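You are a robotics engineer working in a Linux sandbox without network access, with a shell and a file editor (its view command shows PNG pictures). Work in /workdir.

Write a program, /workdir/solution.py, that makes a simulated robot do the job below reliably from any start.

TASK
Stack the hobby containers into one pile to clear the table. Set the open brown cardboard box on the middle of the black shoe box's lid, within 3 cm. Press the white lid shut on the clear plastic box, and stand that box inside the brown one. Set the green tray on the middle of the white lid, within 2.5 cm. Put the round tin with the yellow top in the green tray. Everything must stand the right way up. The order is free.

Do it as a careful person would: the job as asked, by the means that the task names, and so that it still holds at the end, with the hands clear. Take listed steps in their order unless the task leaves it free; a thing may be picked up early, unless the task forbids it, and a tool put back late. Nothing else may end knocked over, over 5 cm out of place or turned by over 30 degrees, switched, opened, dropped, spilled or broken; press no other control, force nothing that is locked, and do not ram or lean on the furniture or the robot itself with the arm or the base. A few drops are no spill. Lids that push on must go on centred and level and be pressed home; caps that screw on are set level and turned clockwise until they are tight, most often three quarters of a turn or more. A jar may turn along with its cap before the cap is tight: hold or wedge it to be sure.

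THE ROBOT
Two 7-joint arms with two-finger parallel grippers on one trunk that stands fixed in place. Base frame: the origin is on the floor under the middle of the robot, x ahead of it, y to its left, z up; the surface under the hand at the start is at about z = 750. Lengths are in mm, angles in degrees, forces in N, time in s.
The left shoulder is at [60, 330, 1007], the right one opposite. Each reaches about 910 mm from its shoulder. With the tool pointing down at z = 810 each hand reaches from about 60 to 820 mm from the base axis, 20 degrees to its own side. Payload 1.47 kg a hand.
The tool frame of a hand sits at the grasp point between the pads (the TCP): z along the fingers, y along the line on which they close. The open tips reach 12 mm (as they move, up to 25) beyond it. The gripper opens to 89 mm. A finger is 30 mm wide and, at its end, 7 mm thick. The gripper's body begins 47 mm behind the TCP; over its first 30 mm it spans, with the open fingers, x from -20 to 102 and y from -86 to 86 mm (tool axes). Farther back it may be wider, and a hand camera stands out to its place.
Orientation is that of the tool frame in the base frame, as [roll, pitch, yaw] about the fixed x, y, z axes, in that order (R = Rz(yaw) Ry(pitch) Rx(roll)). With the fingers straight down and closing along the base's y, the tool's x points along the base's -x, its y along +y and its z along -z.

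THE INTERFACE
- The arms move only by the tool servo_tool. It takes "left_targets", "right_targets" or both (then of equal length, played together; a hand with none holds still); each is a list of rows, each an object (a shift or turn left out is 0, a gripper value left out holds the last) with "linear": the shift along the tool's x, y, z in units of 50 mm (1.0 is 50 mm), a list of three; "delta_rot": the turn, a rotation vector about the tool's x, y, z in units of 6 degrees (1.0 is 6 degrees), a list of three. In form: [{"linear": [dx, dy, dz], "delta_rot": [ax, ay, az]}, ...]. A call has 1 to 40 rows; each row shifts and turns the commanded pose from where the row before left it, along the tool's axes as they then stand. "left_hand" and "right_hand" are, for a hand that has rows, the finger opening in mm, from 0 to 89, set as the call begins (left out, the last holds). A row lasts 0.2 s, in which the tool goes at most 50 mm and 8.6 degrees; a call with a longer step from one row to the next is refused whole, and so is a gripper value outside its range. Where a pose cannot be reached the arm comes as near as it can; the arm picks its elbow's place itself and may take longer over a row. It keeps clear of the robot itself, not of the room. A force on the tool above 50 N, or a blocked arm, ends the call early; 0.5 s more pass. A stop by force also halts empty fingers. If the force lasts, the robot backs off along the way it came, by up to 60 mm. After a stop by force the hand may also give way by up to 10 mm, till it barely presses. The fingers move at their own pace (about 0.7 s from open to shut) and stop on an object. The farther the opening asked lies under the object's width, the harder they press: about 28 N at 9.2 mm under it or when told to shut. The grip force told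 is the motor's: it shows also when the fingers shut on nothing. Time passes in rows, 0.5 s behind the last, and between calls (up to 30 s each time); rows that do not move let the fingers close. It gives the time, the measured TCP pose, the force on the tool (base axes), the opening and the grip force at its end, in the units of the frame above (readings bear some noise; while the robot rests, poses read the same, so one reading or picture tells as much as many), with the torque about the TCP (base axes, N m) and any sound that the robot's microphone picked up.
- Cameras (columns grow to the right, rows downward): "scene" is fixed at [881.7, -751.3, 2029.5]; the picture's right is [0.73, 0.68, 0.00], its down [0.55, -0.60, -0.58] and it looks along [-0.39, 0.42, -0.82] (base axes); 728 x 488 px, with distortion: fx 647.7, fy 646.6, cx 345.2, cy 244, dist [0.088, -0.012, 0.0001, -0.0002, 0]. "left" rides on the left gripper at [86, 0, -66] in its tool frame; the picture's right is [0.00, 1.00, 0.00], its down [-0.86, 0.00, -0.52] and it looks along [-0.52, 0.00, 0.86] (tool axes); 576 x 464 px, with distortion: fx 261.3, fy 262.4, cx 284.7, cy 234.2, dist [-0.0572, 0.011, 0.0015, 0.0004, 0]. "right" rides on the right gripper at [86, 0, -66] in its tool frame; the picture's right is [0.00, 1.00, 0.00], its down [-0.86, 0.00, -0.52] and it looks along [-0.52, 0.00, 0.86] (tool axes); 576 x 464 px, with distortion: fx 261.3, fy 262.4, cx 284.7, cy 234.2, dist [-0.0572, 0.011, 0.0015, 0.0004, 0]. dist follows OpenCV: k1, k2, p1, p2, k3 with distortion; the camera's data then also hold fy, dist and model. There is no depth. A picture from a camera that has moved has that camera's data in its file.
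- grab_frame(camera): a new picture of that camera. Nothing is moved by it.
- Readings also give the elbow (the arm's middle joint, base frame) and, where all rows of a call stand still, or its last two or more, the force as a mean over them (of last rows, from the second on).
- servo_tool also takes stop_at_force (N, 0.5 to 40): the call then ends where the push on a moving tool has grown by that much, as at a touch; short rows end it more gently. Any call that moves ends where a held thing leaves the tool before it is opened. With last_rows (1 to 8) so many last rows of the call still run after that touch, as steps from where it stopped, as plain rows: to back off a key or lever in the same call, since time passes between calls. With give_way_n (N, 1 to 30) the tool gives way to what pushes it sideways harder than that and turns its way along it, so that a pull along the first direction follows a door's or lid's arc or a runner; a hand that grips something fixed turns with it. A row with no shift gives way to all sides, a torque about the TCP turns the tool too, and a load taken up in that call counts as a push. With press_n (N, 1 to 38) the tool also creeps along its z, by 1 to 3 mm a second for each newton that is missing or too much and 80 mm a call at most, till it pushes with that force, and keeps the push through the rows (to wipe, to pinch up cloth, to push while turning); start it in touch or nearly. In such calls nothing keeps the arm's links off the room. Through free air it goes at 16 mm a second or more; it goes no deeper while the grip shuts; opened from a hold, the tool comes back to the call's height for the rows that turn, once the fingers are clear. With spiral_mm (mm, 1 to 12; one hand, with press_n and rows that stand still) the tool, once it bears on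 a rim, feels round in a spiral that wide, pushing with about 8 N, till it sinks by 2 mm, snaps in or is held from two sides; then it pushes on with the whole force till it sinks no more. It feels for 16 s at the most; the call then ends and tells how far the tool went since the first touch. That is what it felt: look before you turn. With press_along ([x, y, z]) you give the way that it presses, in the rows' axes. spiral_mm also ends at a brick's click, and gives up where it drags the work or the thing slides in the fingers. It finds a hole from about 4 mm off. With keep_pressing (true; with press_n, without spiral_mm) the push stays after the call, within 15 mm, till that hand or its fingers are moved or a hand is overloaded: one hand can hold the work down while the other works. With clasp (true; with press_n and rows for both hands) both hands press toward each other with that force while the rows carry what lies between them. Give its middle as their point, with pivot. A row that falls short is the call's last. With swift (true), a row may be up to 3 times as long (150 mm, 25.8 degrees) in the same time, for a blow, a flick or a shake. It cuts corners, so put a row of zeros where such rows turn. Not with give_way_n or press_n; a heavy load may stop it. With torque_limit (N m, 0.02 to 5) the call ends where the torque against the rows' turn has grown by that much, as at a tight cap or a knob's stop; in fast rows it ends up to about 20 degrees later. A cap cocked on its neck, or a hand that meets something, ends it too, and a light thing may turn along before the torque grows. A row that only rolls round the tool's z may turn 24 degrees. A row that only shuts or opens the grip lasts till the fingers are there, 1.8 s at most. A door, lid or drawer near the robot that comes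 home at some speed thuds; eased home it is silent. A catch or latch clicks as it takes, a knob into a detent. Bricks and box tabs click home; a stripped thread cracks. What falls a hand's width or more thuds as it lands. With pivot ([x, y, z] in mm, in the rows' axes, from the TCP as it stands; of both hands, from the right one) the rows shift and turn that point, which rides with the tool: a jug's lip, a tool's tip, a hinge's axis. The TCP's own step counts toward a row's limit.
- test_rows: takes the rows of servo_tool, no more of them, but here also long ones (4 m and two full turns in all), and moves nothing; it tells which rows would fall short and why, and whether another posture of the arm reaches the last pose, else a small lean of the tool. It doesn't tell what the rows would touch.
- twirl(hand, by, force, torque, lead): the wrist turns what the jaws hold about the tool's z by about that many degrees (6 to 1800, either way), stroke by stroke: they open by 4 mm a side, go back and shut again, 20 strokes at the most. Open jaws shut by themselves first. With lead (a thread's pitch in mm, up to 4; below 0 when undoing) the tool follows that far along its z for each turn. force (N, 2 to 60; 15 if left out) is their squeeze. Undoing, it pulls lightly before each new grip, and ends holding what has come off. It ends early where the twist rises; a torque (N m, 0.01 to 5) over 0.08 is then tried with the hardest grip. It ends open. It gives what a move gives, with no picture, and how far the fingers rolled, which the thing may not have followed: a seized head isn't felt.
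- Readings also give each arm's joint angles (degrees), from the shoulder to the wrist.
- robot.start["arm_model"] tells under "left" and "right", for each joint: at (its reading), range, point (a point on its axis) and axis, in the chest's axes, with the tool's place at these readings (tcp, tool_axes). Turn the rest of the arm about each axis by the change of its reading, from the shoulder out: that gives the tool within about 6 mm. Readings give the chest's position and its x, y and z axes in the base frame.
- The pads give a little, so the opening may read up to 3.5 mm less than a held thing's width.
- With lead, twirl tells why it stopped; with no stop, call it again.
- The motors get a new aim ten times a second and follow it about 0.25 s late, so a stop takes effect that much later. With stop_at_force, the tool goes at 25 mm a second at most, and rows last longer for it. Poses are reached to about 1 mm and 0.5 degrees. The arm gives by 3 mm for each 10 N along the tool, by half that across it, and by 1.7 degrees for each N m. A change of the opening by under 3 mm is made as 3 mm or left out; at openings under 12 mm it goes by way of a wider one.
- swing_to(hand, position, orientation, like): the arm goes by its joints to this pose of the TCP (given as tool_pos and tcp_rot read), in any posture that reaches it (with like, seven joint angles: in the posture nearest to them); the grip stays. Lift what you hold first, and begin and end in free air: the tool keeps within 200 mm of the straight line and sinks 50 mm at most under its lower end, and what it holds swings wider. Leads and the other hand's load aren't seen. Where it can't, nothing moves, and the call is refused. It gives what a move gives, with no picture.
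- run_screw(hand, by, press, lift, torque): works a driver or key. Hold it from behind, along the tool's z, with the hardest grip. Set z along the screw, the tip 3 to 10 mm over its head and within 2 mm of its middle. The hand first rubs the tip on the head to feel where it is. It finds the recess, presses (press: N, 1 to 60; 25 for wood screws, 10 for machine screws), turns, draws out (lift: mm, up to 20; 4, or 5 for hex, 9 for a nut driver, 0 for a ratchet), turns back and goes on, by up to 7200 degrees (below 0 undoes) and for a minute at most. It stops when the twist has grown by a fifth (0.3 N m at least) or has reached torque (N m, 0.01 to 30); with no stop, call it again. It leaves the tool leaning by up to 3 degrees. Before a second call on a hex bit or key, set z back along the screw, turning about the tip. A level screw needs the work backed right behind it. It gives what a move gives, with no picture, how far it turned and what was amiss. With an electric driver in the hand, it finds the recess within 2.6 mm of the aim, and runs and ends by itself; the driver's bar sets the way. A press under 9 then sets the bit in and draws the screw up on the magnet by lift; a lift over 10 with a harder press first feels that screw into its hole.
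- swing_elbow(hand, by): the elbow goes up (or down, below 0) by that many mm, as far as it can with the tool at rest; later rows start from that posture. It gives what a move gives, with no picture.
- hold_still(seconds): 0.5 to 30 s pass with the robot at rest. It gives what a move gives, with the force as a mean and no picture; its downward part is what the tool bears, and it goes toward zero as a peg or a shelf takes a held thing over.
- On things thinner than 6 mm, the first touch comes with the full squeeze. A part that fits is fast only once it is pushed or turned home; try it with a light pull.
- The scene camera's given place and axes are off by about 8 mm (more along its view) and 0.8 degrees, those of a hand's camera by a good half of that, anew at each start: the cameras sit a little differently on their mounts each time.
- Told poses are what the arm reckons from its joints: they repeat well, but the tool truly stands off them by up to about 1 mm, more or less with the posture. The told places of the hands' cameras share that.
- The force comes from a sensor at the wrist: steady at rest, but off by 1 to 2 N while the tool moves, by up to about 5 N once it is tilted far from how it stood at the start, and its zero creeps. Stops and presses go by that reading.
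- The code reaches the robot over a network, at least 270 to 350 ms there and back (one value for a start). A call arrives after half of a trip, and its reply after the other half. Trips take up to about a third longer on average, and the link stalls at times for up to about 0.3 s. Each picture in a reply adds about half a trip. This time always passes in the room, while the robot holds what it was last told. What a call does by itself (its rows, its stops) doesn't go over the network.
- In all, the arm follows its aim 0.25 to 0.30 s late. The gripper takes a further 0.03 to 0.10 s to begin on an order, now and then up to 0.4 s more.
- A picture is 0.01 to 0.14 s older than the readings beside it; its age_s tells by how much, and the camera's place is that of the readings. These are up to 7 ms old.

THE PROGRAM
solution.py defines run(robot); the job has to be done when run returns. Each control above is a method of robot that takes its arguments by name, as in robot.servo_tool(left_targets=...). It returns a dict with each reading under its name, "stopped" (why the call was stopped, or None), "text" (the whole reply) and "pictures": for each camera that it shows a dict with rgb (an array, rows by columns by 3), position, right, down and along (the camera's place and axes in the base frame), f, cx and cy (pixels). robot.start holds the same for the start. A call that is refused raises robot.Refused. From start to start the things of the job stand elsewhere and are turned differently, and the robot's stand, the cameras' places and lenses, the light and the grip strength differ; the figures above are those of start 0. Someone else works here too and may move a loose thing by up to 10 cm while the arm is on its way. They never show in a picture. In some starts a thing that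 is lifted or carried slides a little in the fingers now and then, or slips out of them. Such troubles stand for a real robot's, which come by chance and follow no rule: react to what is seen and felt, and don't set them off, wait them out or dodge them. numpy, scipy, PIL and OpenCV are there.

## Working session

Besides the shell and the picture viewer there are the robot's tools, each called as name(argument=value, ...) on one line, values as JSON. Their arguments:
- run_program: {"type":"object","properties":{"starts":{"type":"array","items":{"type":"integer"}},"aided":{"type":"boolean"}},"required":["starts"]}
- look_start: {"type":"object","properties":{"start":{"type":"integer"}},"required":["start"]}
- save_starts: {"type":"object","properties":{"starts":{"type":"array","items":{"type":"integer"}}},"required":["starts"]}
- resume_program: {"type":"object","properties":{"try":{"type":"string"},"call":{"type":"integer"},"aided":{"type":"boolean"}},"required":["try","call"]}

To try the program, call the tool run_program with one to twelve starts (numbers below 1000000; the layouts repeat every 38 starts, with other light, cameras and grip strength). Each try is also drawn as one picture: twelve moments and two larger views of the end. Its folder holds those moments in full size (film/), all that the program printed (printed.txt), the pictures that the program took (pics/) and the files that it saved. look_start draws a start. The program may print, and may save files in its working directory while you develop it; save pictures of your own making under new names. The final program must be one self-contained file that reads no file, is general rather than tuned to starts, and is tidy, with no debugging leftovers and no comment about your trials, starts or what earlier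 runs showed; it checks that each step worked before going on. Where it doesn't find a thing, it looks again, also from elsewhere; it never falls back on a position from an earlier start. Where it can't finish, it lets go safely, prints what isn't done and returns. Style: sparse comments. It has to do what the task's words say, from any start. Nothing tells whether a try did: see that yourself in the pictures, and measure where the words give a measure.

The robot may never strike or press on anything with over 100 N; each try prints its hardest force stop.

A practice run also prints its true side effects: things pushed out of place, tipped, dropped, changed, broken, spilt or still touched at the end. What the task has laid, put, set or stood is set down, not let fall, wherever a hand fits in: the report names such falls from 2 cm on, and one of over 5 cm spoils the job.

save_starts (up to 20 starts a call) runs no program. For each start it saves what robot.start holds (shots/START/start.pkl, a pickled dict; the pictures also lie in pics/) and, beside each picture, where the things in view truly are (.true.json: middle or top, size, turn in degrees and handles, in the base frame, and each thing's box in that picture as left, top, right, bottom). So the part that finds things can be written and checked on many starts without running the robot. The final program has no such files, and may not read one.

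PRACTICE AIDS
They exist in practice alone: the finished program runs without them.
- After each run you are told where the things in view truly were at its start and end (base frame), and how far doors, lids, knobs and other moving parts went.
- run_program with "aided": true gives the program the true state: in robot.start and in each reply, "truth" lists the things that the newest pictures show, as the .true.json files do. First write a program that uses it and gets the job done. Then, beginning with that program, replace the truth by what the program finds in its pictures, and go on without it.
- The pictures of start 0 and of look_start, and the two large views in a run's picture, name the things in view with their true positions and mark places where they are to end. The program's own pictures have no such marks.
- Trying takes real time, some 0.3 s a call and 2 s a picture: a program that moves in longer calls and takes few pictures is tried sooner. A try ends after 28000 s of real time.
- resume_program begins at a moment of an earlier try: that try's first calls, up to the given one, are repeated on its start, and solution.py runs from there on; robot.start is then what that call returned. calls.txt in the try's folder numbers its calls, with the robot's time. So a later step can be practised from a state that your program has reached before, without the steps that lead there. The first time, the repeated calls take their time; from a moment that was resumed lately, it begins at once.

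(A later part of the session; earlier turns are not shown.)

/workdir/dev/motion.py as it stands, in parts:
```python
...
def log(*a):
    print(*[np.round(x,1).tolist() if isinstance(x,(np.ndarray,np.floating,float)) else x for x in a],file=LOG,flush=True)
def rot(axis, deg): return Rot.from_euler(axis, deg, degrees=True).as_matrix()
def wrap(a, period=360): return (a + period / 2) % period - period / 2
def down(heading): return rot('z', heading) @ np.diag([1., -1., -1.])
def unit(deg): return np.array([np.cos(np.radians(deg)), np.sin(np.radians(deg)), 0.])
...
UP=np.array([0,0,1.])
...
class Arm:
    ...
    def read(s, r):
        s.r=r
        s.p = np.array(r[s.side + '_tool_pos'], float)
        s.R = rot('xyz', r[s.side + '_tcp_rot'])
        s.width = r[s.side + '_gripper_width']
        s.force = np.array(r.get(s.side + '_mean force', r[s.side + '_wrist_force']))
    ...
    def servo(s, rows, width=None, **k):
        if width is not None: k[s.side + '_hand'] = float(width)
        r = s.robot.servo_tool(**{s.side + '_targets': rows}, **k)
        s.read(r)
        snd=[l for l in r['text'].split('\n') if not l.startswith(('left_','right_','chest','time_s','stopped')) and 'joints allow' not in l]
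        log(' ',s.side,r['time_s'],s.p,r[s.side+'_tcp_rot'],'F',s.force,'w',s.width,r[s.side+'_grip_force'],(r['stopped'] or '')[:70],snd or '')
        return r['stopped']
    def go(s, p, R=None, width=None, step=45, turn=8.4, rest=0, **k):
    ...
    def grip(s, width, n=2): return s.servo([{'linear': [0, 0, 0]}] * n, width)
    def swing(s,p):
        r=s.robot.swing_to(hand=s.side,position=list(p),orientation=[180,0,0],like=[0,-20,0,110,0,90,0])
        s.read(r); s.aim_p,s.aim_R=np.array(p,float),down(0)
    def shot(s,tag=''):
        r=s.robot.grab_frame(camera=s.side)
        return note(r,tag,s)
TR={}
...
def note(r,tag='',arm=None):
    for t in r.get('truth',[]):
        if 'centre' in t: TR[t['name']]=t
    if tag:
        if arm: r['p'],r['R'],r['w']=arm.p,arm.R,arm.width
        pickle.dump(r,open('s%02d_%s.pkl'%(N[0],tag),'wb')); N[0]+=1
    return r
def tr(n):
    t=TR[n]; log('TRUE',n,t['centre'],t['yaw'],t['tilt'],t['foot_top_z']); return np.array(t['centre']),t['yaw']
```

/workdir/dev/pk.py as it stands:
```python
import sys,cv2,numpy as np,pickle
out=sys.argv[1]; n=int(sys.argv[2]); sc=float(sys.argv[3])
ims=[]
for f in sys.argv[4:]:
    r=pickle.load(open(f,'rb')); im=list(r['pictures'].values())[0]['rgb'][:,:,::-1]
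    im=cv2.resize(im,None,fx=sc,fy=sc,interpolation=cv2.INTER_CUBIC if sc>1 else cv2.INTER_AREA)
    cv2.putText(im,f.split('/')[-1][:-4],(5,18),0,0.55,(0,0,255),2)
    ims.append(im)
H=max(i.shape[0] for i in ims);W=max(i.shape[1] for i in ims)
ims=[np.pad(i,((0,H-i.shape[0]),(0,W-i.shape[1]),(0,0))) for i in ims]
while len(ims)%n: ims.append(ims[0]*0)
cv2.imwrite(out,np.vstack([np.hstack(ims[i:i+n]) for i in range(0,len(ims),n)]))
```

```bash
cd /workdir && grep RES runs/010_start2/log.txt | cut -c1-250; grep -v RES runs/010_start2/log.txt | head -16 | cut -c1-150;  python3 dev/pk.py dev/m.png 3 0.8 runs/010_start2/s0*.pkl
```

```text
RES pinch52_6 [474, -411, 781] y120 t0 w3.6 F0.4 z783.8| [474, -411, 795] y120 t0 w3.6 F-0.6 z798.4| [474, -411, 900] y120 t0 w3.6 F-0.6 z903.4| [474, -411, 780] y120 t0 w3.1 F0.9 z783.5|
RES  after [474, -411, 780] y120 t0 w33.9 F0.3 z883.0|
RES pinch46_6 [473, -412, 781] y120 t0 w4.8 F1.4 z790.1| [473, -412, 795] y120 t1 w4.8 F-0.5 z804.9| [590, -345, 791] y129 t81 w0.0 F0.5 z909.9| [590, -345, 791] y129 t81 w0.0 F0.8 z787.4|
RES  after [597, -340, 791] y127 t81 w33.9 F0.6 z886.7|
RES pinch36_10 [578, -357, 791] y126 t81 w0.0 F0.6 z800.4| [578, -357, 791] y126 t81 w0.0 F0.5 z815.3| [578, -357, 791] y126 t81 w0.0 F0.5 z920.0| [578, -357, 791] y126 t81 w0.0 F0.4 z797.5|
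RES  after [575, -359, 791] y127 t81 w33.9 F0.2 z896.2|
RES inner14_64 [586, -357, 791] y126 t81 w63.6 F0.1 z846.3| [584, -358, 791] y127 t81 w63.6 F0.0 z832.4| [584, -358, 791] y127 t81 w63.6 F0.1 z962.8| [584, -358, 791] y127 t81 w63.6 F1.2 z840.0|
RES  after [589, -353, 791] y125 t81 w47.6 F-0.1 z923.5|
RES inner14_68 [604, -350, 791] y125 t79 w68.3 F-0.1 z845.2| [601, -351, 791] y125 t81 w68.3 F-0.2 z830.4| [601, -352, 791] y125 t81 w68.3 F-0.1 z957.7| [601, -352, 791] y125 t81 w68.3 F0.0 z834.7|
RES  after [602, -352, 861] y125 t81 w59.1 F-0.7 z905.1|
RES inner14_72 [614, -348, 792] y125 t79 w71.7 F0.3 z826.9| [614, -348, 792] y125 t79 w71.7 F-0.2 z829.3| [614, -348, 792] y125 t79 w71.7 F0.2 z947.5| [614, -348, 792] y125 t79 w71.7 F0.1 z824.5|
RES  after [614, -349, 862] y125 t79 w58.5 F-1.2 z895.9|
RES inner25_58 [631, -341, 780] y125 t0 w58.0 F-0.2 z822.2| [631, -341, 780] y125 t0 w58.0 F-0.2 z823.0| [631, -341, 780] y125 t0 w58.0 F0.0 z944.2| [631, -341, 780] y125 t0 w58.0 F0.1 z820.7|
RES  after [637, -336, 780] y125 t0 w42.0 F-0.4 z890.8|
RES inner25_63 [636, -336, 783] y125 t0 w60.5 F-0.1 z806.1| [637, -336, 797] y125 t0 w60.5 F-0.8 z821.0| [637, -336, 902] y125 t0 w60.5 F-0.7 z925.6| [637, -336, 780] y125 t0 w60.8 F1.7 z803.7|
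RES  after [635, -336, 850] y125 t0 w45.9 F-1.7 z871.4|
RES inner25_68 [634, -336, 784] y125 t0 w61.6 F-0.8 z804.2| [635, -336, 800] y125 t0 w61.6 F-0.8 z819.7| [634, -336, 904] y125 t0 w61.9 F-0.6 z924.4| [634, -336, 781] y125 t0 w61.9 F-0.6 z801.0|
RES  after [633, -336, 850] y125 t0 w50.4 F-1.6 z869.2|
TRUE lidded parts box [475.0, -411.0, 780.0] 120.0 0 [750.0, 811.0]
-0.1
  right 9.9 [515.6, -387.6, 873.3] [173.9, 0.0, -60.0] F [-0.7, 0.2, -0.1] w 33.9 0.2  
  right 12.1 [507.1, -392.6, 783.6] [173.8, 0.1, -60.1] F [-0.4, 0.0, 0.3] w 33.9 0.0  
  right 14.2 [507.1, -392.5, 783.8] [173.8, 0.1, -60.0] F [-0.4, -0.1, 0.4] w 3.6 26.0  
  right 16.2 [506.8, -392.7, 798.4] [173.9, 0.0, -60.0] F [-0.3, 0.0, -0.6] w 3.6 26.0  
  right 18.6 [506.5, -392.6, 903.7] [173.9, 0.1, -60.0] F [-0.5, 0.1, -0.8] w 3.6 25.8  
  right 19.8 [547.2, -392.3, 903.6] [173.9, 0.0, -60.0] F [-0.4, 0.0, -0.2] w 3.6 26.0  
  right 21.3 [506.9, -352.2, 904.0] [173.9, 0.0, -60.0] F [-0.5, 0.0, -0.7] w 3.6 25.6  
  right 22.6 [507.4, -392.9, 903.4] [174.0, 0.1, -60.1] F [-0.4, 0.1, -0.6] w 3.6 25.1  
  right 24.8 [507.1, -392.4, 809.0] [173.9, 0.0, -60.0] F [-0.4, 0.0, -0.3] w 3.6 25.1  
  right 27.3 [507.6, -392.6, 783.5] [174.0, 0.0, -60.1] F [-0.1, -0.2, 0.9] w 3.1 25.8 stopped in row 7 (right hand): the force on the tool changed by
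  right 29.7 [507.4, -392.5, 783.4] [173.9, 0.1, -60.0] F [-0.5, -0.0, 0.3] w 33.9 0.1  
  right 31.2 [515.3, -387.4, 883.0] [173.9, 0.1, -60.0] F [-0.3, -0.1, 0.3] w 33.9 0.0  
TRUE lidded parts box [474.0, -411.0, 780.0] 120.0 0 [750.0, 811.0]
-0.1
```

View /workdir/dev/m.png

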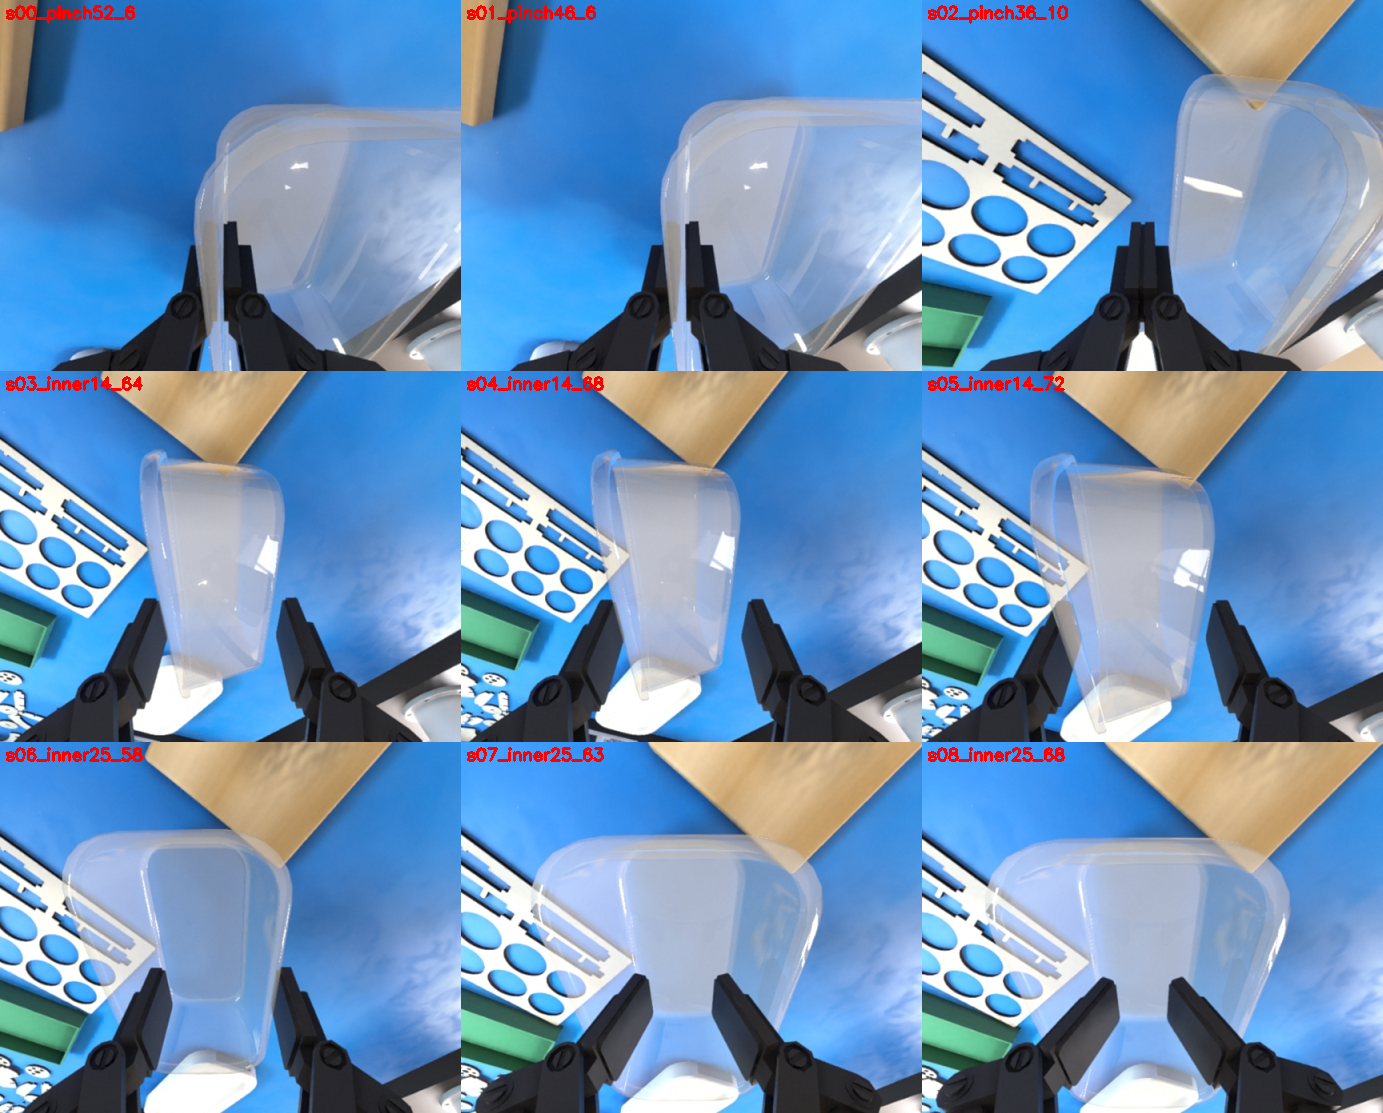

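```bash
cd /workdir && cat > dev/e9.py <<'E'
def run(robot):
    note(robot.start)
    L,R=Arm(robot,'left'),Arm(robot,'right')
    R.swing([380,-400,1080]); L.swing([380,400,1080])
    name='lid'
    c,yaw=tr(name); p=c.copy(); p[2]=800; Q=rot('x',3.3)@down(-90)
    R.go([p[0],p[1]-50,940],Q,width=50); R.go(p+UP*40); R.go(p); R.go(p-UP*15,step=1,stop_at_force=2); R.grip(66,3); R.shot('lidinner'); tr(name)
    R.go(R.aim_p+UP*15,step=5); R.go(R.aim_p+UP*70,down(-90),step=25); R.shot('lidheld'); c,yaw=tr(name)
    tc,ty=tr('lidded parts box')
    dy=wrap(ty-yaw,180); q=tc+rot('z',dy)@(R.p-c); q[2]=R.p[2]
    R.go(q,down(-90+dy),step=25); q[2]=865; R.go(q,step=10,rest=2); R.shot('lidover'); tr('lid'); tr('lidded parts box')
    q[2]=815
    R.go(q,step=1.5,stop_at_force=3); R.shot('touch'); tr('lid'); tr('lidded parts box')
    for f in (8,15,22,30,38):
        R.servo([{'linear':[0,0,0]}]*6,press_n=f); R.shot(); tr('lid'); tr('lidded parts box')
    R.aim_p,R.aim_R=R.p,R.R
    R.shot('pressed')
    R.go(R.p+UP*20,step=4); R.shot('lift'); tr('lid'); tr('lidded parts box')
    R.go(R.p-UP*25,step=3,stop_at_force=3); R.go(R.p+UP*3,width=52); R.go(R.p+UP*60); R.shot('end'); tr('lid'); tr('lidded parts box')
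E
cat dev/motion.py dev/e9.py > solution.py
```

```text
(no output)
```

run_program(starts=[2], aided=true)

```text
start 2: the program ran to its end; ended at 58 s after 33 calls; force stops 0; side effects: none; picture: runs/011_start2/film.png
truly, at the start (base frame, mm): kit box middle [410.0, 462.0, 768.0], turned -9.0 degrees; box lid middle [440.0, 100.0, 852.0], turned 0.0 degrees; lidded parts box middle [475.0, -411.0, 780.0], turned 120.0 degrees; kit box top [410.0, 462.0, 751.0], turned -9.0 degrees; parts tray middle [744.0, -150.0, 758.0], turned 0.0 degrees; lid middle [510.0, -130.0, 763.0], turned -90.0 degrees; tin of beeswax middle [588.0, 288.0, 762.0], turned -167.0 degrees; parts tray top [744.0, -150.0, 751.0], turned 0.0 degrees; shoe box middle [440.0, 100.0, 808.0], turned 0.0 degrees; front bumper middle [643.0, 77.0, 751.0], turned -12.0 degrees; rear bumper middle [667.0, 110.0, 751.0], turned -49.0 degrees; side panel middle [735.0, 190.0, 807.0], turned 18.0 degrees; hub disc middle [686.0, 133.0, 751.0], turned -25.0 degrees; axle bar middle [683.0, 30.0, 751.0], turned -80.0 degrees; hub disc middle [694.0, 72.0, 751.0], turned -132.0 degrees; dashboard middle [716.0, 141.0, 751.0], turned -109.0 degrees
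truly, at the end (base frame, mm): kit box middle [410.0, 462.0, 768.0], turned -9.0 degrees; box lid middle [440.0, 100.0, 852.0], turned 0.0 degrees; lidded parts box middle [503.0, -397.0, 780.0], turned 120.0 degrees; kit box top [410.0, 462.0, 751.0], turned -9.0 degrees; parts tray middle [744.0, -150.0, 758.0], turned 0.0 degrees; lid middle [519.0, -130.0, 763.0], turned -90.0 degrees; tin of beeswax middle [588.0, 288.0, 762.0], turned -167.0 degrees; parts tray top [744.0, -150.0, 751.0], turned 0.0 degrees; display base middle [655.0, -505.0, 756.0], turned -90.0 degrees; plywood sheet middle [725.0, -285.0, 751.0], turned -8.0 degrees; hub disc middle [766.0, -255.0, 751.0], turned -8.0 degrees; sanding block middle [790.0, -575.0, 765.0], turned -10.0 degrees; shoe box middle [440.0, 100.0, 808.0], turned 0.0 degrees; pliers middle [893.0, -313.0, 758.0], turned -78.0 degrees
```

```bash
cd /workdir && cut -c1-170 runs/011_start2/log.txt | head -14;  python3 dev/pk.py dev/m.png 2 1 runs/011_start2/s0[01]*.pkl
```

```text
TRUE lid [510.0, -130.0, 763.0] -90.0 3 [750.0, 777.0]
  right 11.3 [510.2, -181.1, 940.9] [179.9, 3.2, -90.0] F [0.1, 0.0, 0.1] w 50.1 0.2  
  right 13.6 [509.6, -130.8, 841.0] [180.0, 3.2, -90.0] F [0.1, -0.1, 0.0] w 50.1 0.1  
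  right 14.8 [510.3, -130.6, 800.9] [179.9, 3.2, -90.0] F [0.1, -0.3, 0.2] w 50.1 0.1  
  right 18.2 [510.5, -130.7, 790.9] [180.0, 3.2, -90.0] F [-0.1, -0.1, 0.5] w 50.1 0.1 stopped in row 13 (right hand): the force on the tool changed by as mu 
  right 20.6 [510.0, -130.0, 790.3] [180.0, 3.2, -90.0] F [-0.0, -0.2, 0.5] w 66.1 0.2  
TRUE lid [519.0, -130.0, 765.0] -90.0 5 [749.0, 781.0]
  right 22.6 [510.2, -130.7, 804.6] [180.0, 3.2, -90.0] F [0.0, -0.1, 0.0] w 66.1 0.0  
  right 24.2 [509.7, -130.6, 875.4] [180.0, 0.0, -90.1] F [-0.3, -0.2, 0.0] w 66.1 0.1  
TRUE lid [519.0, -130.0, 763.0] -90.0 3 [750.0, 777.0]
TRUE lidded parts box [475.0, -411.0, 780.0] 120.0 0 [750.0, 811.0]
  right 28.0 [466.4, -416.5, 874.7] [179.9, 0.1, -60.0] F [-0.1, -0.1, 0.0] w 66.1 0.0  
  right 29.7 [466.6, -415.8, 864.4] [179.8, 0.0, -60.0] F [-0.0, -0.1, 0.2] w 66.1 0.0  
TRUE lid [519.0, -130.0, 763.0] -90.0 3 [750.0, 777.0]
```

View /workdir/dev/m.png

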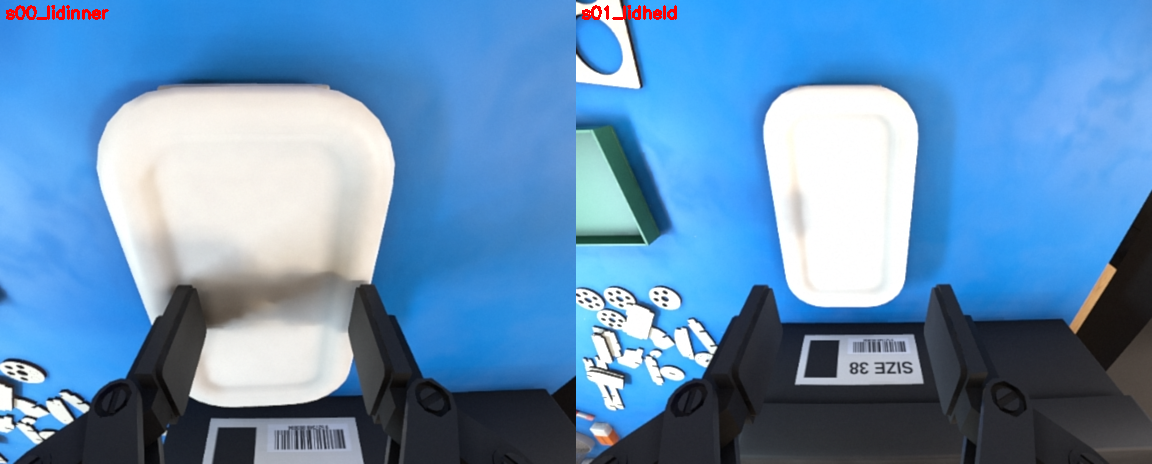

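```bash
cd /workdir && cat > dev/e10.py <<'E'
Z=[{'linear':[0,0,0]}]
def st(R,name,tag=''):
    R.shot(tag); t=TR[name]; return '%s y%d t%d w%.1f F%.1f z%.1f|'%([int(v) for v in t['centre']],t['yaw'],t['tilt'],R.width,R.force[2],R.p[2])
def cycle(R,name,tag):
    R.aim_p=R.p; p=R.aim_p.copy(); o=['w%.1f F%.1f z%.1f|'%(R.width,R.force[2],R.p[2])]
    R.go(p+UP*12,step=4)
    R.go(p+UP*40,step=25); R.go(p+UP*40+[0,-40,0],step=40); R.go(p+UP*40+[-40,0,0],step=40); R.go(p+UP*40,step=40); o+=[st(R,name,tag)]
    R.go(p+UP*10,step=25); R.go(p-UP*3,step=2,stop_at_force=2)
    log('RES',tag,*o)
def run(robot):
    note(robot.start)
    L,R=Arm(robot,'left'),Arm(robot,'right')
    R.swing([380,-400,1080]); L.swing([380,400,1080])
    name='lid'
    c,yaw=tr(name); R.go([c[0],c[1]-50,940],down(-90),width=50)
    for dx,da,pre,w in ((0,0,8,62),(2,0,8,62),(-2,2,8,62),(0,0,5,62),(0,0,8,66),(2,-2,12,66),(0,0,8,59),(3,3,8,64)):
        c,yaw=tr(name); p=c+unit(yaw+90)*dx; p[2]=798; Q=rot('z',yaw+90+da)@rot('x',3.3)@down(-90)
        R.go(p+UP*10,Q,width=48); R.go(p-UP*12,step=2,stop_at_force=2); R.servo(Z*3,width=54,press_n=pre); R.servo(Z*4,width=w,press_n=pre)
        cycle(R,name,'inner_%d_%d_%d_%d'%(dx,da,pre,w)); R.go(R.p+UP*1,width=54); R.go(R.p+UP*30); log('RES  after',st(R,name))
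    for dx,da,pre,w in ((0,0,2,0),(0,0,6,0),(2,2,6,0),(0,0,6,10),(-2,-2,6,10),(0,0,2,10)):
        c,yaw=tr(name); p=c+unit(yaw+90)*(dx-42); p[2]=800; Q=rot('z',yaw+90+da)@rot('x',3.3)@down(-90)
        R.go(p+UP*10,Q,width=26); R.go(p-UP*12,step=2,stop_at_force=2); R.servo(Z*3,press_n=pre); R.servo(Z*4,width=w,press_n=pre)
        cycle(R,name,'pinch_%d_%d_%d_%d'%(dx,da,pre,w)); R.grip(24); R.go(R.p+UP*30); log('RES  after',st(R,name))
E
cat dev/motion.py dev/e10.py > solution.py
```

```text
(no output)
```

run_program(starts=[2], aided=true)

```text
start 2: the program ran to its end; ended at 320 s after 213 calls; force stops 0; side effects: none; picture: runs/012_start2/film.png
truly, at the start (base frame, mm): kit box middle [410.0, 462.0, 768.0], turned -9.0 degrees; box lid middle [440.0, 100.0, 852.0], turned 0.0 degrees; lidded parts box middle [475.0, -411.0, 780.0], turned 120.0 degrees; kit box top [410.0, 462.0, 751.0], turned -9.0 degrees; parts tray middle [744.0, -150.0, 758.0], turned 0.0 degrees; lid middle [510.0, -130.0, 763.0], turned -90.0 degrees; tin of beeswax middle [588.0, 288.0, 762.0], turned -167.0 degrees; parts tray top [744.0, -150.0, 751.0], turned 0.0 degrees; shoe box middle [440.0, 100.0, 808.0], turned 0.0 degrees; front bumper middle [643.0, 77.0, 751.0], turned -12.0 degrees; rear bumper middle [667.0, 110.0, 751.0], turned -49.0 degrees; side panel middle [735.0, 190.0, 807.0], turned 18.0 degrees; hub disc middle [686.0, 133.0, 751.0], turned -25.0 degrees; axle bar middle [683.0, 30.0, 751.0], turned -80.0 degrees; hub disc middle [694.0, 72.0, 751.0], turned -132.0 degrees; dashboard middle [716.0, 141.0, 751.0], turned -109.0 degrees
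truly, at the end (base frame, mm): kit box middle [410.0, 462.0, 768.0], turned -9.0 degrees; box lid middle [440.0, 100.0, 852.0], turned 0.0 degrees; lidded parts box middle [475.0, -411.0, 780.0], turned 120.0 degrees; kit box top [410.0, 462.0, 751.0], turned -9.0 degrees; parts tray middle [744.0, -150.0, 758.0], turned 0.0 degrees; lid middle [563.0, -127.0, 763.0], turned -91.0 degrees; tin of beeswax middle [588.0, 288.0, 762.0], turned -167.0 degrees; parts tray top [744.0, -150.0, 751.0], turned 0.0 degrees; wood chip middle [628.0, 24.0, 751.0], turned -102.0 degrees; knock-out middle [694.0, -33.0, 751.0], turned 6.0 degrees; spoked wheel middle [704.0, -32.0, 751.0], turned 6.0 degrees; shoe box middle [440.0, 100.0, 808.0], turned 0.0 degrees; axle bar middle [683.0, 30.0, 751.0], turned -80.0 degrees; front bumper middle [643.0, 77.0, 751.0], turned -12.0 degrees; spoked wheel middle [753.0, -32.0, 751.0], turned 10.0 degrees; nose panel middle [712.0, 40.0, 751.0], turned -101.0 degrees
```

```bash
cd /workdir && grep RES runs/012_start2/log.txt | cut -c1-250; grep -v RES runs/012_start2/log.txt | head -16 | cut -c1-130
```

```text
RES inner_0_0_8_62 w62.7 F6.3 z788.0| [510, -129, 803] y-90 t3 w61.6 F-0.2 z828.4|
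RES  after [512, -130, 763] y-90 t3 w53.5 F0.0 z820.0|
RES inner_2_0_8_62 w56.3 F7.8 z789.8| [515, -129, 805] y-90 t3 w61.3 F0.1 z829.8|
RES  after [517, -129, 763] y-90 t3 w54.0 F0.3 z820.6|
RES inner_-2_2_8_62 w62.7 F7.5 z788.1| [516, -129, 803] y-90 t3 w61.6 F0.0 z827.9|
RES  after [517, -129, 763] y-89 t3 w54.3 F0.2 z820.3|
RES inner_0_0_5_62 w61.9 F3.8 z788.1| [517, -129, 801] y-89 t3 w61.6 F0.0 z826.0|
RES  after [519, -129, 763] y-89 t3 w54.0 F0.0 z820.1|
RES inner_0_0_8_66 w67.2 F6.1 z786.4| [520, -128, 803] y-89 t3 w65.5 F0.0 z827.0|
RES  after [521, -128, 763] y-89 t3 w54.3 F0.0 z819.3|
RES inner_2_-2_12_66 w69.2 F10.6 z784.7| [525, -127, 801] y-90 t3 w66.9 F-0.5 z824.6|
RES  after [526, -127, 763] y-90 t3 w53.5 F-0.3 z819.4|
RES inner_0_0_8_59 w55.2 F8.2 z789.6| [525, -127, 763] y-90 t3 w58.5 F-0.1 z829.7|
RES  after [522, -128, 763] y-89 t3 w53.5 F-0.1 z822.9|
RES inner_3_3_8_64 w59.6 F7.7 z789.0| [526, -127, 804] y-87 t3 w63.3 F0.1 z828.3|
RES  after [528, -126, 763] y-87 t3 w53.2 F0.1 z820.5|
RES pinch_0_0_2_0 w12.0 F2.3 z792.9| [528, -127, 803] y-87 t3 w12.0 F0.0 z832.8|
RES  after [531, -127, 763] y-87 t3 w24.1 F-0.1 z822.7|
RES pinch_0_0_6_0 w12.0 F6.3 z792.3| [532, -127, 800] y-87 t4 w12.0 F-0.3 z828.6|
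RES  after [537, -126, 763] y-87 t3 w24.1 F0.0 z822.7|
RES pinch_2_2_6_0 w12.0 F6.0 z792.8| [542, -125, 801] y-85 t4 w12.0 F-0.3 z832.7|
RES  after [543, -124, 763] y-85 t3 w24.1 F0.0 z826.6|
RES pinch_0_0_6_10 w12.0 F6.3 z792.0| [544, -124, 799] y-85 t4 w12.0 F-0.1 z828.7|
RES  after [547, -125, 763] y-86 t3 w24.4 F-0.5 z823.1|
RES pinch_-2_-2_6_10 w12.0 F6.2 z791.9| [546, -126, 800] y-88 t4 w12.0 F-0.3 z828.3|
RES  after [552, -126, 763] y-88 t3 w24.4 F-0.3 z822.4|
RES pinch_0_0_2_10 w12.0 F2.4 z792.5| [552, -126, 801] y-88 t4 w12.0 F-0.1 z832.5|
RES  after [563, -127, 763] y-91 t3 w24.1 F0.2 z826.2|
TRUE lid [510.0, -130.0, 763.0] -90.0 3 [750.0, 777.0]
  right 10.4 [510.0, -178.8, 940.1] [-179.9, -0.1, -90.2] F [-0.1, 0.0, 0.1] w 50.1 0.1  
TRUE lid [510.0, -130.0, 763.0] -90.0 3 [750.0, 777.0]
  right 12.1 [510.3, -129.5, 808.3] [-179.8, 3.1, -90.0] F [-0.1, -0.1, 0.3] w 46.8 0.1  
  right 15.1 [509.8, -129.5, 791.5] [-179.9, 3.2, -90.0] F [-0.1, -0.4, 0.8] w 46.8 0.2 stopped in row 11 (right hand): the force 
  right 17.3 [511.4, -128.2, 791.3] [-179.8, 3.3, -89.8] F [-2.1, -1.2, 8.6] w 45.6 3.5  
  right 19.1 [511.0, -129.0, 788.0] [-180.0, 3.5, -89.8] F [-0.5, -0.4, 6.3] w 62.7 0.9  
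  right 20.6 [509.7, -129.8, 795.2] [179.9, 3.5, -89.9] F [0.1, -0.3, -0.3] w 61.6 0.1  
  right 21.9 [510.9, -128.5, 827.8] [179.8, 3.5, -89.8] F [-0.2, -0.2, -0.5] w 61.6 0.1  
  right 23.8 [511.4, -167.5, 828.4] [180.0, 3.4, -89.8] F [0.1, -0.1, -0.2] w 61.6 0.1  
  right 25.8 [471.5, -128.2, 828.8] [180.0, 3.4, -89.9] F [-0.1, -0.2, -0.2] w 61.6 0.1  
  right 27.6 [510.1, -127.9, 828.4] [-180.0, 3.4, -89.8] F [-0.1, -0.1, -0.2] w 61.6 0.0  
  right 30.1 [511.2, -128.8, 798.2] [-180.0, 3.4, -89.9] F [0.1, -0.1, -0.2] w 61.6 0.0  
  right 32.4 [511.3, -128.5, 788.4] [-180.0, 3.4, -89.9] F [-0.1, 0.0, 0.5] w 61.6 0.0 stopped in row 7 (right hand): the force on
  right 34.1 [511.7, -128.8, 790.2] [-180.0, 3.4, -89.9] F [0.6, -0.1, 2.2] w 53.5 0.6  
  right 35.2 [510.3, -129.1, 820.0] [180.0, 3.4, -89.8] F [-0.1, -0.4, 0.0] w 53.5 0.1  
```

```bash
cd /workdir && python3 - <<'E'
s=open('dev/e9.py').read()
s=s.replace("R.go(p-UP*15,step=1,stop_at_force=2); R.grip(66,3);","R.go(p-UP*15,step=2,stop_at_force=2); R.servo(Z*3,width=54,press_n=4); R.servo(Z*4,width=66,press_n=6); R.aim_p=R.p;")
s="Z=[{'linear':[0,0,0]}]\n"+s
open('dev/e9.py','w').write(s)
E
cat dev/motion.py dev/e9.py > solution.py
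```

```text
(no output)
```

run_program(starts=[2], aided=true)

```text
start 2: the program ran to its end; ended at 59 s after 34 calls; force stops 0; side effects: none; picture: runs/013_start2/film.png
truly, at the start (base frame, mm): kit box middle [410.0, 462.0, 768.0], turned -9.0 degrees; box lid middle [440.0, 100.0, 852.0], turned 0.0 degrees; lidded parts box middle [475.0, -411.0, 780.0], turned 120.0 degrees; kit box top [410.0, 462.0, 751.0], turned -9.0 degrees; parts tray middle [744.0, -150.0, 758.0], turned 0.0 degrees; lid middle [510.0, -130.0, 763.0], turned -90.0 degrees; tin of beeswax middle [588.0, 288.0, 762.0], turned -167.0 degrees; parts tray top [744.0, -150.0, 751.0], turned 0.0 degrees; shoe box middle [440.0, 100.0, 808.0], turned 0.0 degrees; front bumper middle [643.0, 77.0, 751.0], turned -12.0 degrees; rear bumper middle [667.0, 110.0, 751.0], turned -49.0 degrees; side panel middle [735.0, 190.0, 807.0], turned 18.0 degrees; hub disc middle [686.0, 133.0, 751.0], turned -25.0 degrees; axle bar middle [683.0, 30.0, 751.0], turned -80.0 degrees; hub disc middle [694.0, 72.0, 751.0], turned -132.0 degrees; dashboard middle [716.0, 141.0, 751.0], turned -109.0 degrees
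truly, at the end (base frame, mm): kit box middle [410.0, 462.0, 768.0], turned -9.0 degrees; box lid middle [440.0, 100.0, 852.0], turned 0.0 degrees; lidded parts box middle [470.0, -415.0, 780.0], turned 119.0 degrees; kit box top [410.0, 462.0, 751.0], turned -9.0 degrees; parts tray middle [744.0, -150.0, 758.0], turned 0.0 degrees; lid middle [470.0, -415.0, 809.0], turned -61.0 degrees; tin of beeswax middle [588.0, 288.0, 762.0], turned -167.0 degrees; parts tray top [744.0, -150.0, 751.0], turned 0.0 degrees; display base middle [655.0, -505.0, 756.0], turned -90.0 degrees; plywood sheet middle [725.0, -285.0, 751.0], turned -8.0 degrees; hub disc middle [766.0, -255.0, 751.0], turned -8.0 degrees; sanding block middle [790.0, -575.0, 765.0], turned -10.0 degrees; shoe box middle [440.0, 100.0, 808.0], turned 0.0 degrees; pliers middle [893.0, -313.0, 758.0], turned -78.0 degrees
```

```bash
cd /workdir && cut -c1-170 runs/013_start2/log.txt | tail -n +9;  python3 dev/pk.py dev/m.png 3 1 runs/013_start2/s0[1-6]*.pkl; cat runs/013_start2/calls.txt | tr '\n' ';'
```

```text
  right 23.9 [510.0, -130.1, 798.8] [-179.9, 3.4, -89.8] F [-0.1, -0.1, -0.3] w 65.5 0.0  
  right 25.4 [509.5, -129.5, 868.3] [-179.9, -0.2, -90.4] F [-0.2, 0.0, -0.3] w 65.5 0.1  
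TRUE lid [510.0, -131.0, 844.0] -90.0 0 [835.0, 853.0]
TRUE lidded parts box [475.0, -411.0, 780.0] 120.0 0 [750.0, 811.0]
  right 29.2 [472.8, -409.5, 868.7] [179.9, 0.0, -60.5] F [0.1, -0.1, -0.1] w 65.5 0.1  
  right 30.7 [473.0, -409.1, 864.9] [179.8, 0.0, -60.5] F [-0.2, -0.1, -0.2] w 65.5 0.0  
TRUE lid [474.0, -411.0, 841.0] -61.0 0 [833.0, 850.0]
TRUE lidded parts box [475.0, -411.0, 780.0] 120.0 0 [750.0, 811.0]
  right 35.9 [472.8, -409.2, 840.9] [180.0, -0.1, -60.5] F [-0.1, -0.3, 0.2] w 66.1 0.0 stopped in row 19 (right hand): the force on the tool changed by as mu 
TRUE lid [474.0, -412.0, 811.0] -60.0 0 [802.0, 819.0]
TRUE lidded parts box [474.0, -411.0, 780.0] 120.0 0 [750.0, 811.0]
  right 38.5 [473.7, -409.1, 838.5] [-179.9, -0.2, -60.4] F [-0.9, 0.2, 6.3] w 66.4 2.0  
TRUE lid [474.0, -411.0, 811.0] -60.0 0 [802.0, 819.0]
TRUE lidded parts box [474.0, -411.0, 780.0] 120.0 0 [750.0, 811.0]
  right 41.6 [474.4, -410.3, 832.5] [179.8, -0.1, -60.3] F [-0.3, 0.9, 11.5] w 69.2 0.0  
TRUE lid [473.0, -414.0, 810.0] -60.0 0 [802.0, 819.0]
TRUE lidded parts box [472.0, -414.0, 780.0] 120.0 0 [750.0, 811.0]
  right 44.9 [475.8, -410.4, 831.6] [-180.0, -0.6, -60.3] F [-5.1, -0.9, 18.5] w 66.4 12.6  
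TRUE lid [475.0, -413.0, 811.0] -60.0 0 [802.0, 819.0]
TRUE lidded parts box [475.0, -413.0, 780.0] 120.0 0 [750.0, 811.0]
  right 47.5 [477.3, -409.9, 814.6] [-179.4, -0.6, -60.3] F [-0.6, 0.4, 19.7] w 74.5 8.2  
TRUE lid [472.0, -414.0, 810.0] -61.0 0 [802.0, 819.0]
TRUE lidded parts box [473.0, -415.0, 780.0] 119.0 0 [750.0, 811.0]
  right 50.2 [477.7, -410.7, 797.4] [178.9, -1.2, -60.3] F [-3.5, 0.2, 25.7] w 75.9 5.9  ['heard: snap']
TRUE lid [473.0, -414.0, 809.0] -61.0 1 [800.0, 819.0]
TRUE lidded parts box [473.0, -414.0, 780.0] 119.0 0 [750.0, 811.0]
  right 53.6 [475.8, -409.9, 803.6] [-179.5, -0.3, -60.2] F [0.8, -0.2, 9.2] w 71.1 3.6  
TRUE lid [470.0, -414.0, 809.0] -61.0 0 [801.0, 818.0]
TRUE lidded parts box [470.0, -414.0, 780.0] 119.0 0 [750.0, 811.0]
  right 55.6 [476.6, -409.9, 804.8] [-179.4, -0.5, -60.2] F [-2.5, 0.0, 8.1] w 69.7 1.1 stopped in row 3 (right hand): the force on the tool changed by as muc 
  right 57.2 [477.5, -409.9, 809.5] [-179.2, -0.5, -60.1] F [-3.0, 0.6, 10.3] w 65.5 9.0  
  right 58.3 [476.4, -410.1, 857.3] [-179.3, -0.3, -60.1] F [-0.2, 0.1, 0.1] w 54.0 0.4 stopped in row 2 (right hand): the held thing left the tool; the comma 
TRUE lid [470.0, -415.0, 809.0] -61.0 0 [801.0, 818.0]
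TRUE lidded parts box [470.0, -415.0, 780.0] 119.0 0 [750.0, 811.0]
1 3.5 s swing_to;2 7.3 s swing_to;3 11.3 s servo_tool;4 13.6 s servo_tool;5 14.8 s servo_tool;6 17.1 s servo_tool;7 18.6 s servo_tool;8 21.1 s servo_tool;9 21.5 s grab_frame;10 23.9 s servo_tool;11 25.4 s servo_tool;12 25.8 s grab_frame;13 29.2 s servo_tool;14 30.7 s servo_tool;15 31.1 s grab_frame;16 35.9 s servo_tool;17 36.2 s grab_frame;18 38.5 s servo_tool;19 38.8 s grab_frame;20 41.6 s servo_tool;21 42.0 s grab_frame;22 44.9 s servo_tool;23 45.3 s grab_frame;24 47.5 s servo_tool;25 47.9 s grab_frame;26 50.2 s servo_tool;27 50.5 s grab_frame;28 51.0 s grab_frame;29 53.6 s servo_tool;30 54.0 s grab_frame;31 55.6 s servo_tool;32 57.2 s servo_tool;33 58.3 s servo_tool;34 58.7 s grab_frame;
```

View /workdir/dev/m.png

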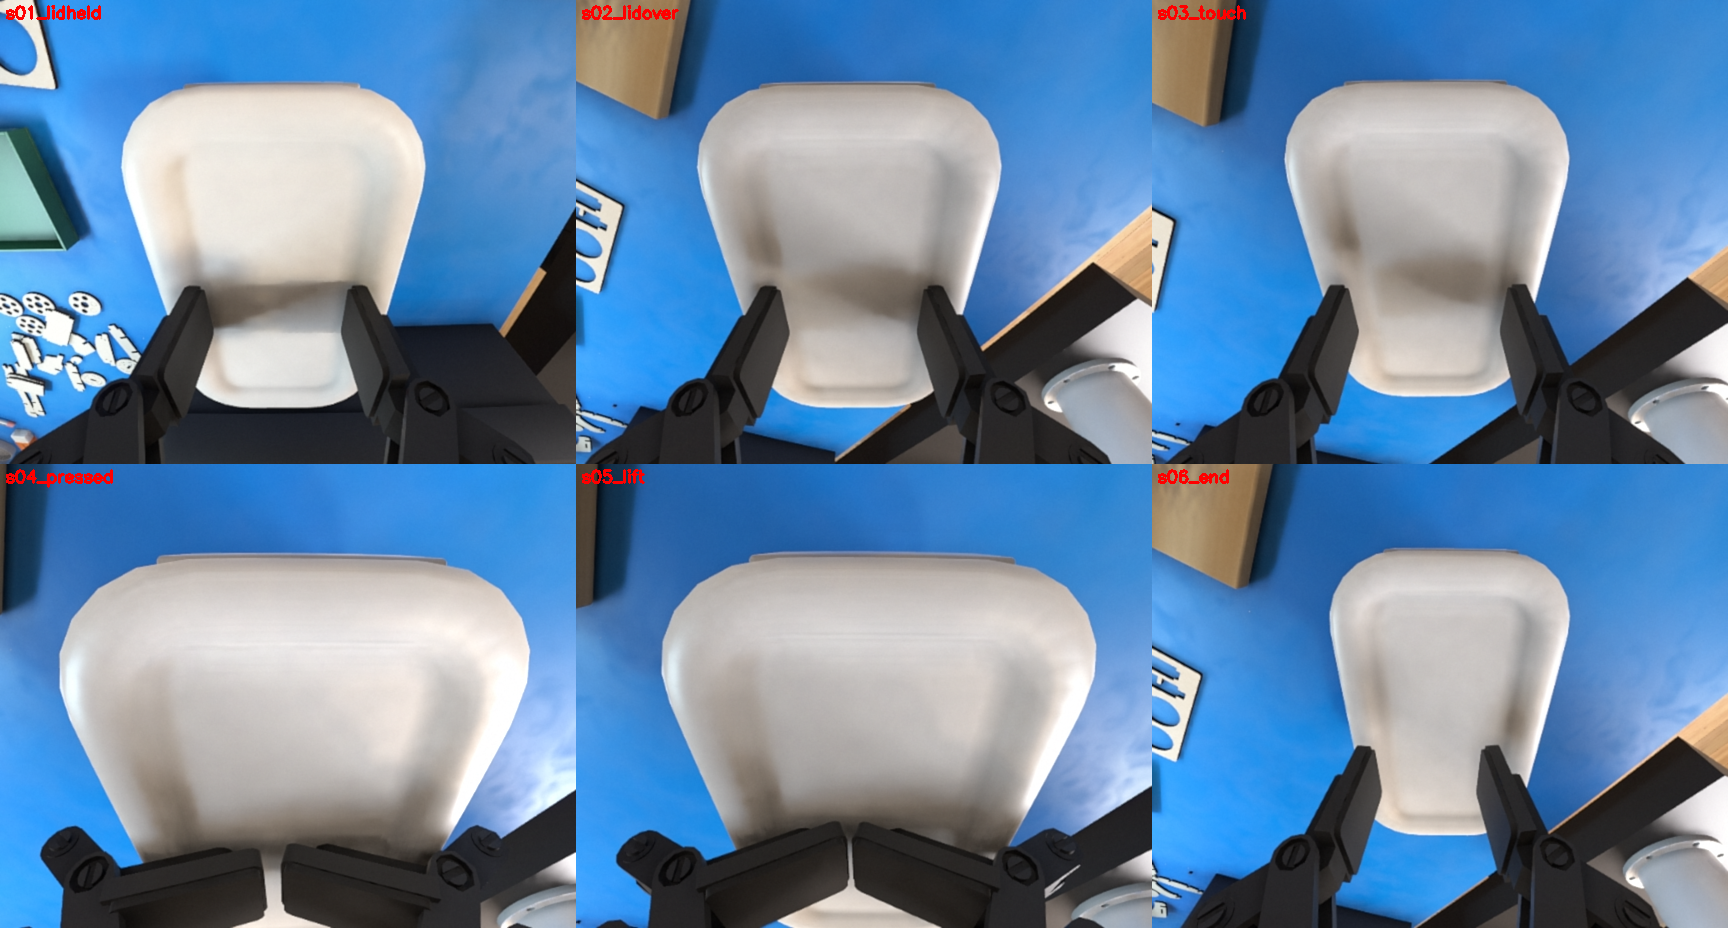

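```bash
cd /workdir && cat > dev/e11.py <<'E'
Z=[{'linear':[0,0,0]}]
def rel(R,tag=''):
    R.shot(tag); t=TR['lid']; u=TR['lidded parts box']; d=rot('z',-u['yaw'])@(np.array(t['centre'])-u['centre'])
    return 'lid-tub %s dy%d t%d w%.1f F%.1f z%.1f|'%(np.round(d,1).tolist(),wrap(t['yaw']-u['yaw'],180),t['tilt'],R.width,R.force[2],R.p[2])
def pick(R,first=False):
    c,yaw=tr('lid'); h=wrap(yaw+60,180)-60; p=c+unit(h+90)*-42; p[2]+=38
    Q=(rot('x',3.3) if first else np.eye(3))@down(h)
    R.go(p+UP*15,Q,width=26); R.go(p-UP*14,step=2,stop_at_force=2); R.servo(Z*4,width=0,press_n=3); R.aim_p=R.p
    R.go(R.aim_p+UP*12,step=4); R.go(R.aim_p+UP*(70 if first else 20),down(h),step=20)
    return h
def run(robot):
    note(robot.start)
    L,R=Arm(robot,'left'),Arm(robot,'right')
    R.swing([380,-400,1080]); L.swing([380,400,1080])
    c,yaw=tr('lid'); R.go([c[0],c[1]-50,940],down(-90),width=26)
    first=True
    for dx,dy,da in ((0,0,0),(2,0,0),(-2,0,0),(0,2,0),(0,-2,0),(0,0,2),(4,0,0),(-4,0,0),(0,4,0),(0,-4,0),(0,0,4),(6,0,0),(0,6,0),(-6,0,0),(0,-6,0),(0,9,0)):
        h=pick(R,first); first=False; R.shot(); c,yaw=tr('lid'); tc,ty=tr('lidded parts box')
        if R.width<5: log('RES lost'); R.go(R.aim_p+UP*20); R.shot(); continue
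        d=wrap(ty+da-yaw,180); q=tc+rot('z',ty)@[dx,dy,0]+rot('z',d)@(R.p-c); q[2]=R.p[2]; dz=R.p[2]-c[2]
        R.go(q,down(h+d),step=25,rest=2); o=[rel(R)]
        q[2]=828+dz; R.go(q,step=10); q[2]=810+dz
        R.go(q,step=2,stop_at_force=2); o+=[rel(R)]
        R.grip(22); R.go(R.p+UP*25); o+=[rel(R,'off%d_%d_%d'%(dx,dy,da))]
        log('RES',dx,dy,da,*o)
E
cat dev/motion.py dev/e11.py > solution.py
```

```text
(no output)
```

run_program(starts=[2], aided=true)

```text
start 2: the program ran to its end; ended at 215 s after 137 calls; force stops 0; side effects: none; picture: runs/014_start2/film.png
truly, at the start (base frame, mm): kit box middle [410.0, 462.0, 768.0], turned -9.0 degrees; box lid middle [440.0, 100.0, 852.0], turned 0.0 degrees; lidded parts box middle [475.0, -411.0, 780.0], turned 120.0 degrees; kit box top [410.0, 462.0, 751.0], turned -9.0 degrees; parts tray middle [744.0, -150.0, 758.0], turned 0.0 degrees; lid middle [510.0, -130.0, 763.0], turned -90.0 degrees; tin of beeswax middle [588.0, 288.0, 762.0], turned -167.0 degrees; parts tray top [744.0, -150.0, 751.0], turned 0.0 degrees; shoe box middle [440.0, 100.0, 808.0], turned 0.0 degrees; front bumper middle [643.0, 77.0, 751.0], turned -12.0 degrees; rear bumper middle [667.0, 110.0, 751.0], turned -49.0 degrees; side panel middle [735.0, 190.0, 807.0], turned 18.0 degrees; hub disc middle [686.0, 133.0, 751.0], turned -25.0 degrees; axle bar middle [683.0, 30.0, 751.0], turned -80.0 degrees; hub disc middle [694.0, 72.0, 751.0], turned -132.0 degrees; dashboard middle [716.0, 141.0, 751.0], turned -109.0 degrees
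truly, at the end (base frame, mm): kit box middle [410.0, 462.0, 768.0], turned -9.0 degrees; box lid middle [440.0, 100.0, 852.0], turned 0.0 degrees; lidded parts box middle [489.0, -406.0, 780.0], turned 118.0 degrees; kit box top [410.0, 462.0, 751.0], turned -9.0 degrees; parts tray middle [744.0, -150.0, 758.0], turned 0.0 degrees; lid middle [436.0, -431.0, 793.0], turned -63.0 degrees; tin of beeswax middle [588.0, 288.0, 762.0], turned -167.0 degrees; parts tray top [744.0, -150.0, 751.0], turned 0.0 degrees; display base middle [655.0, -505.0, 756.0], turned -90.0 degrees; plywood sheet middle [725.0, -285.0, 751.0], turned -8.0 degrees; sanding block middle [790.0, -575.0, 765.0], turned -10.0 degrees; shoe box middle [440.0, 100.0, 808.0], turned 0.0 degrees; hub disc middle [766.0, -255.0, 751.0], turned -8.0 degrees
```

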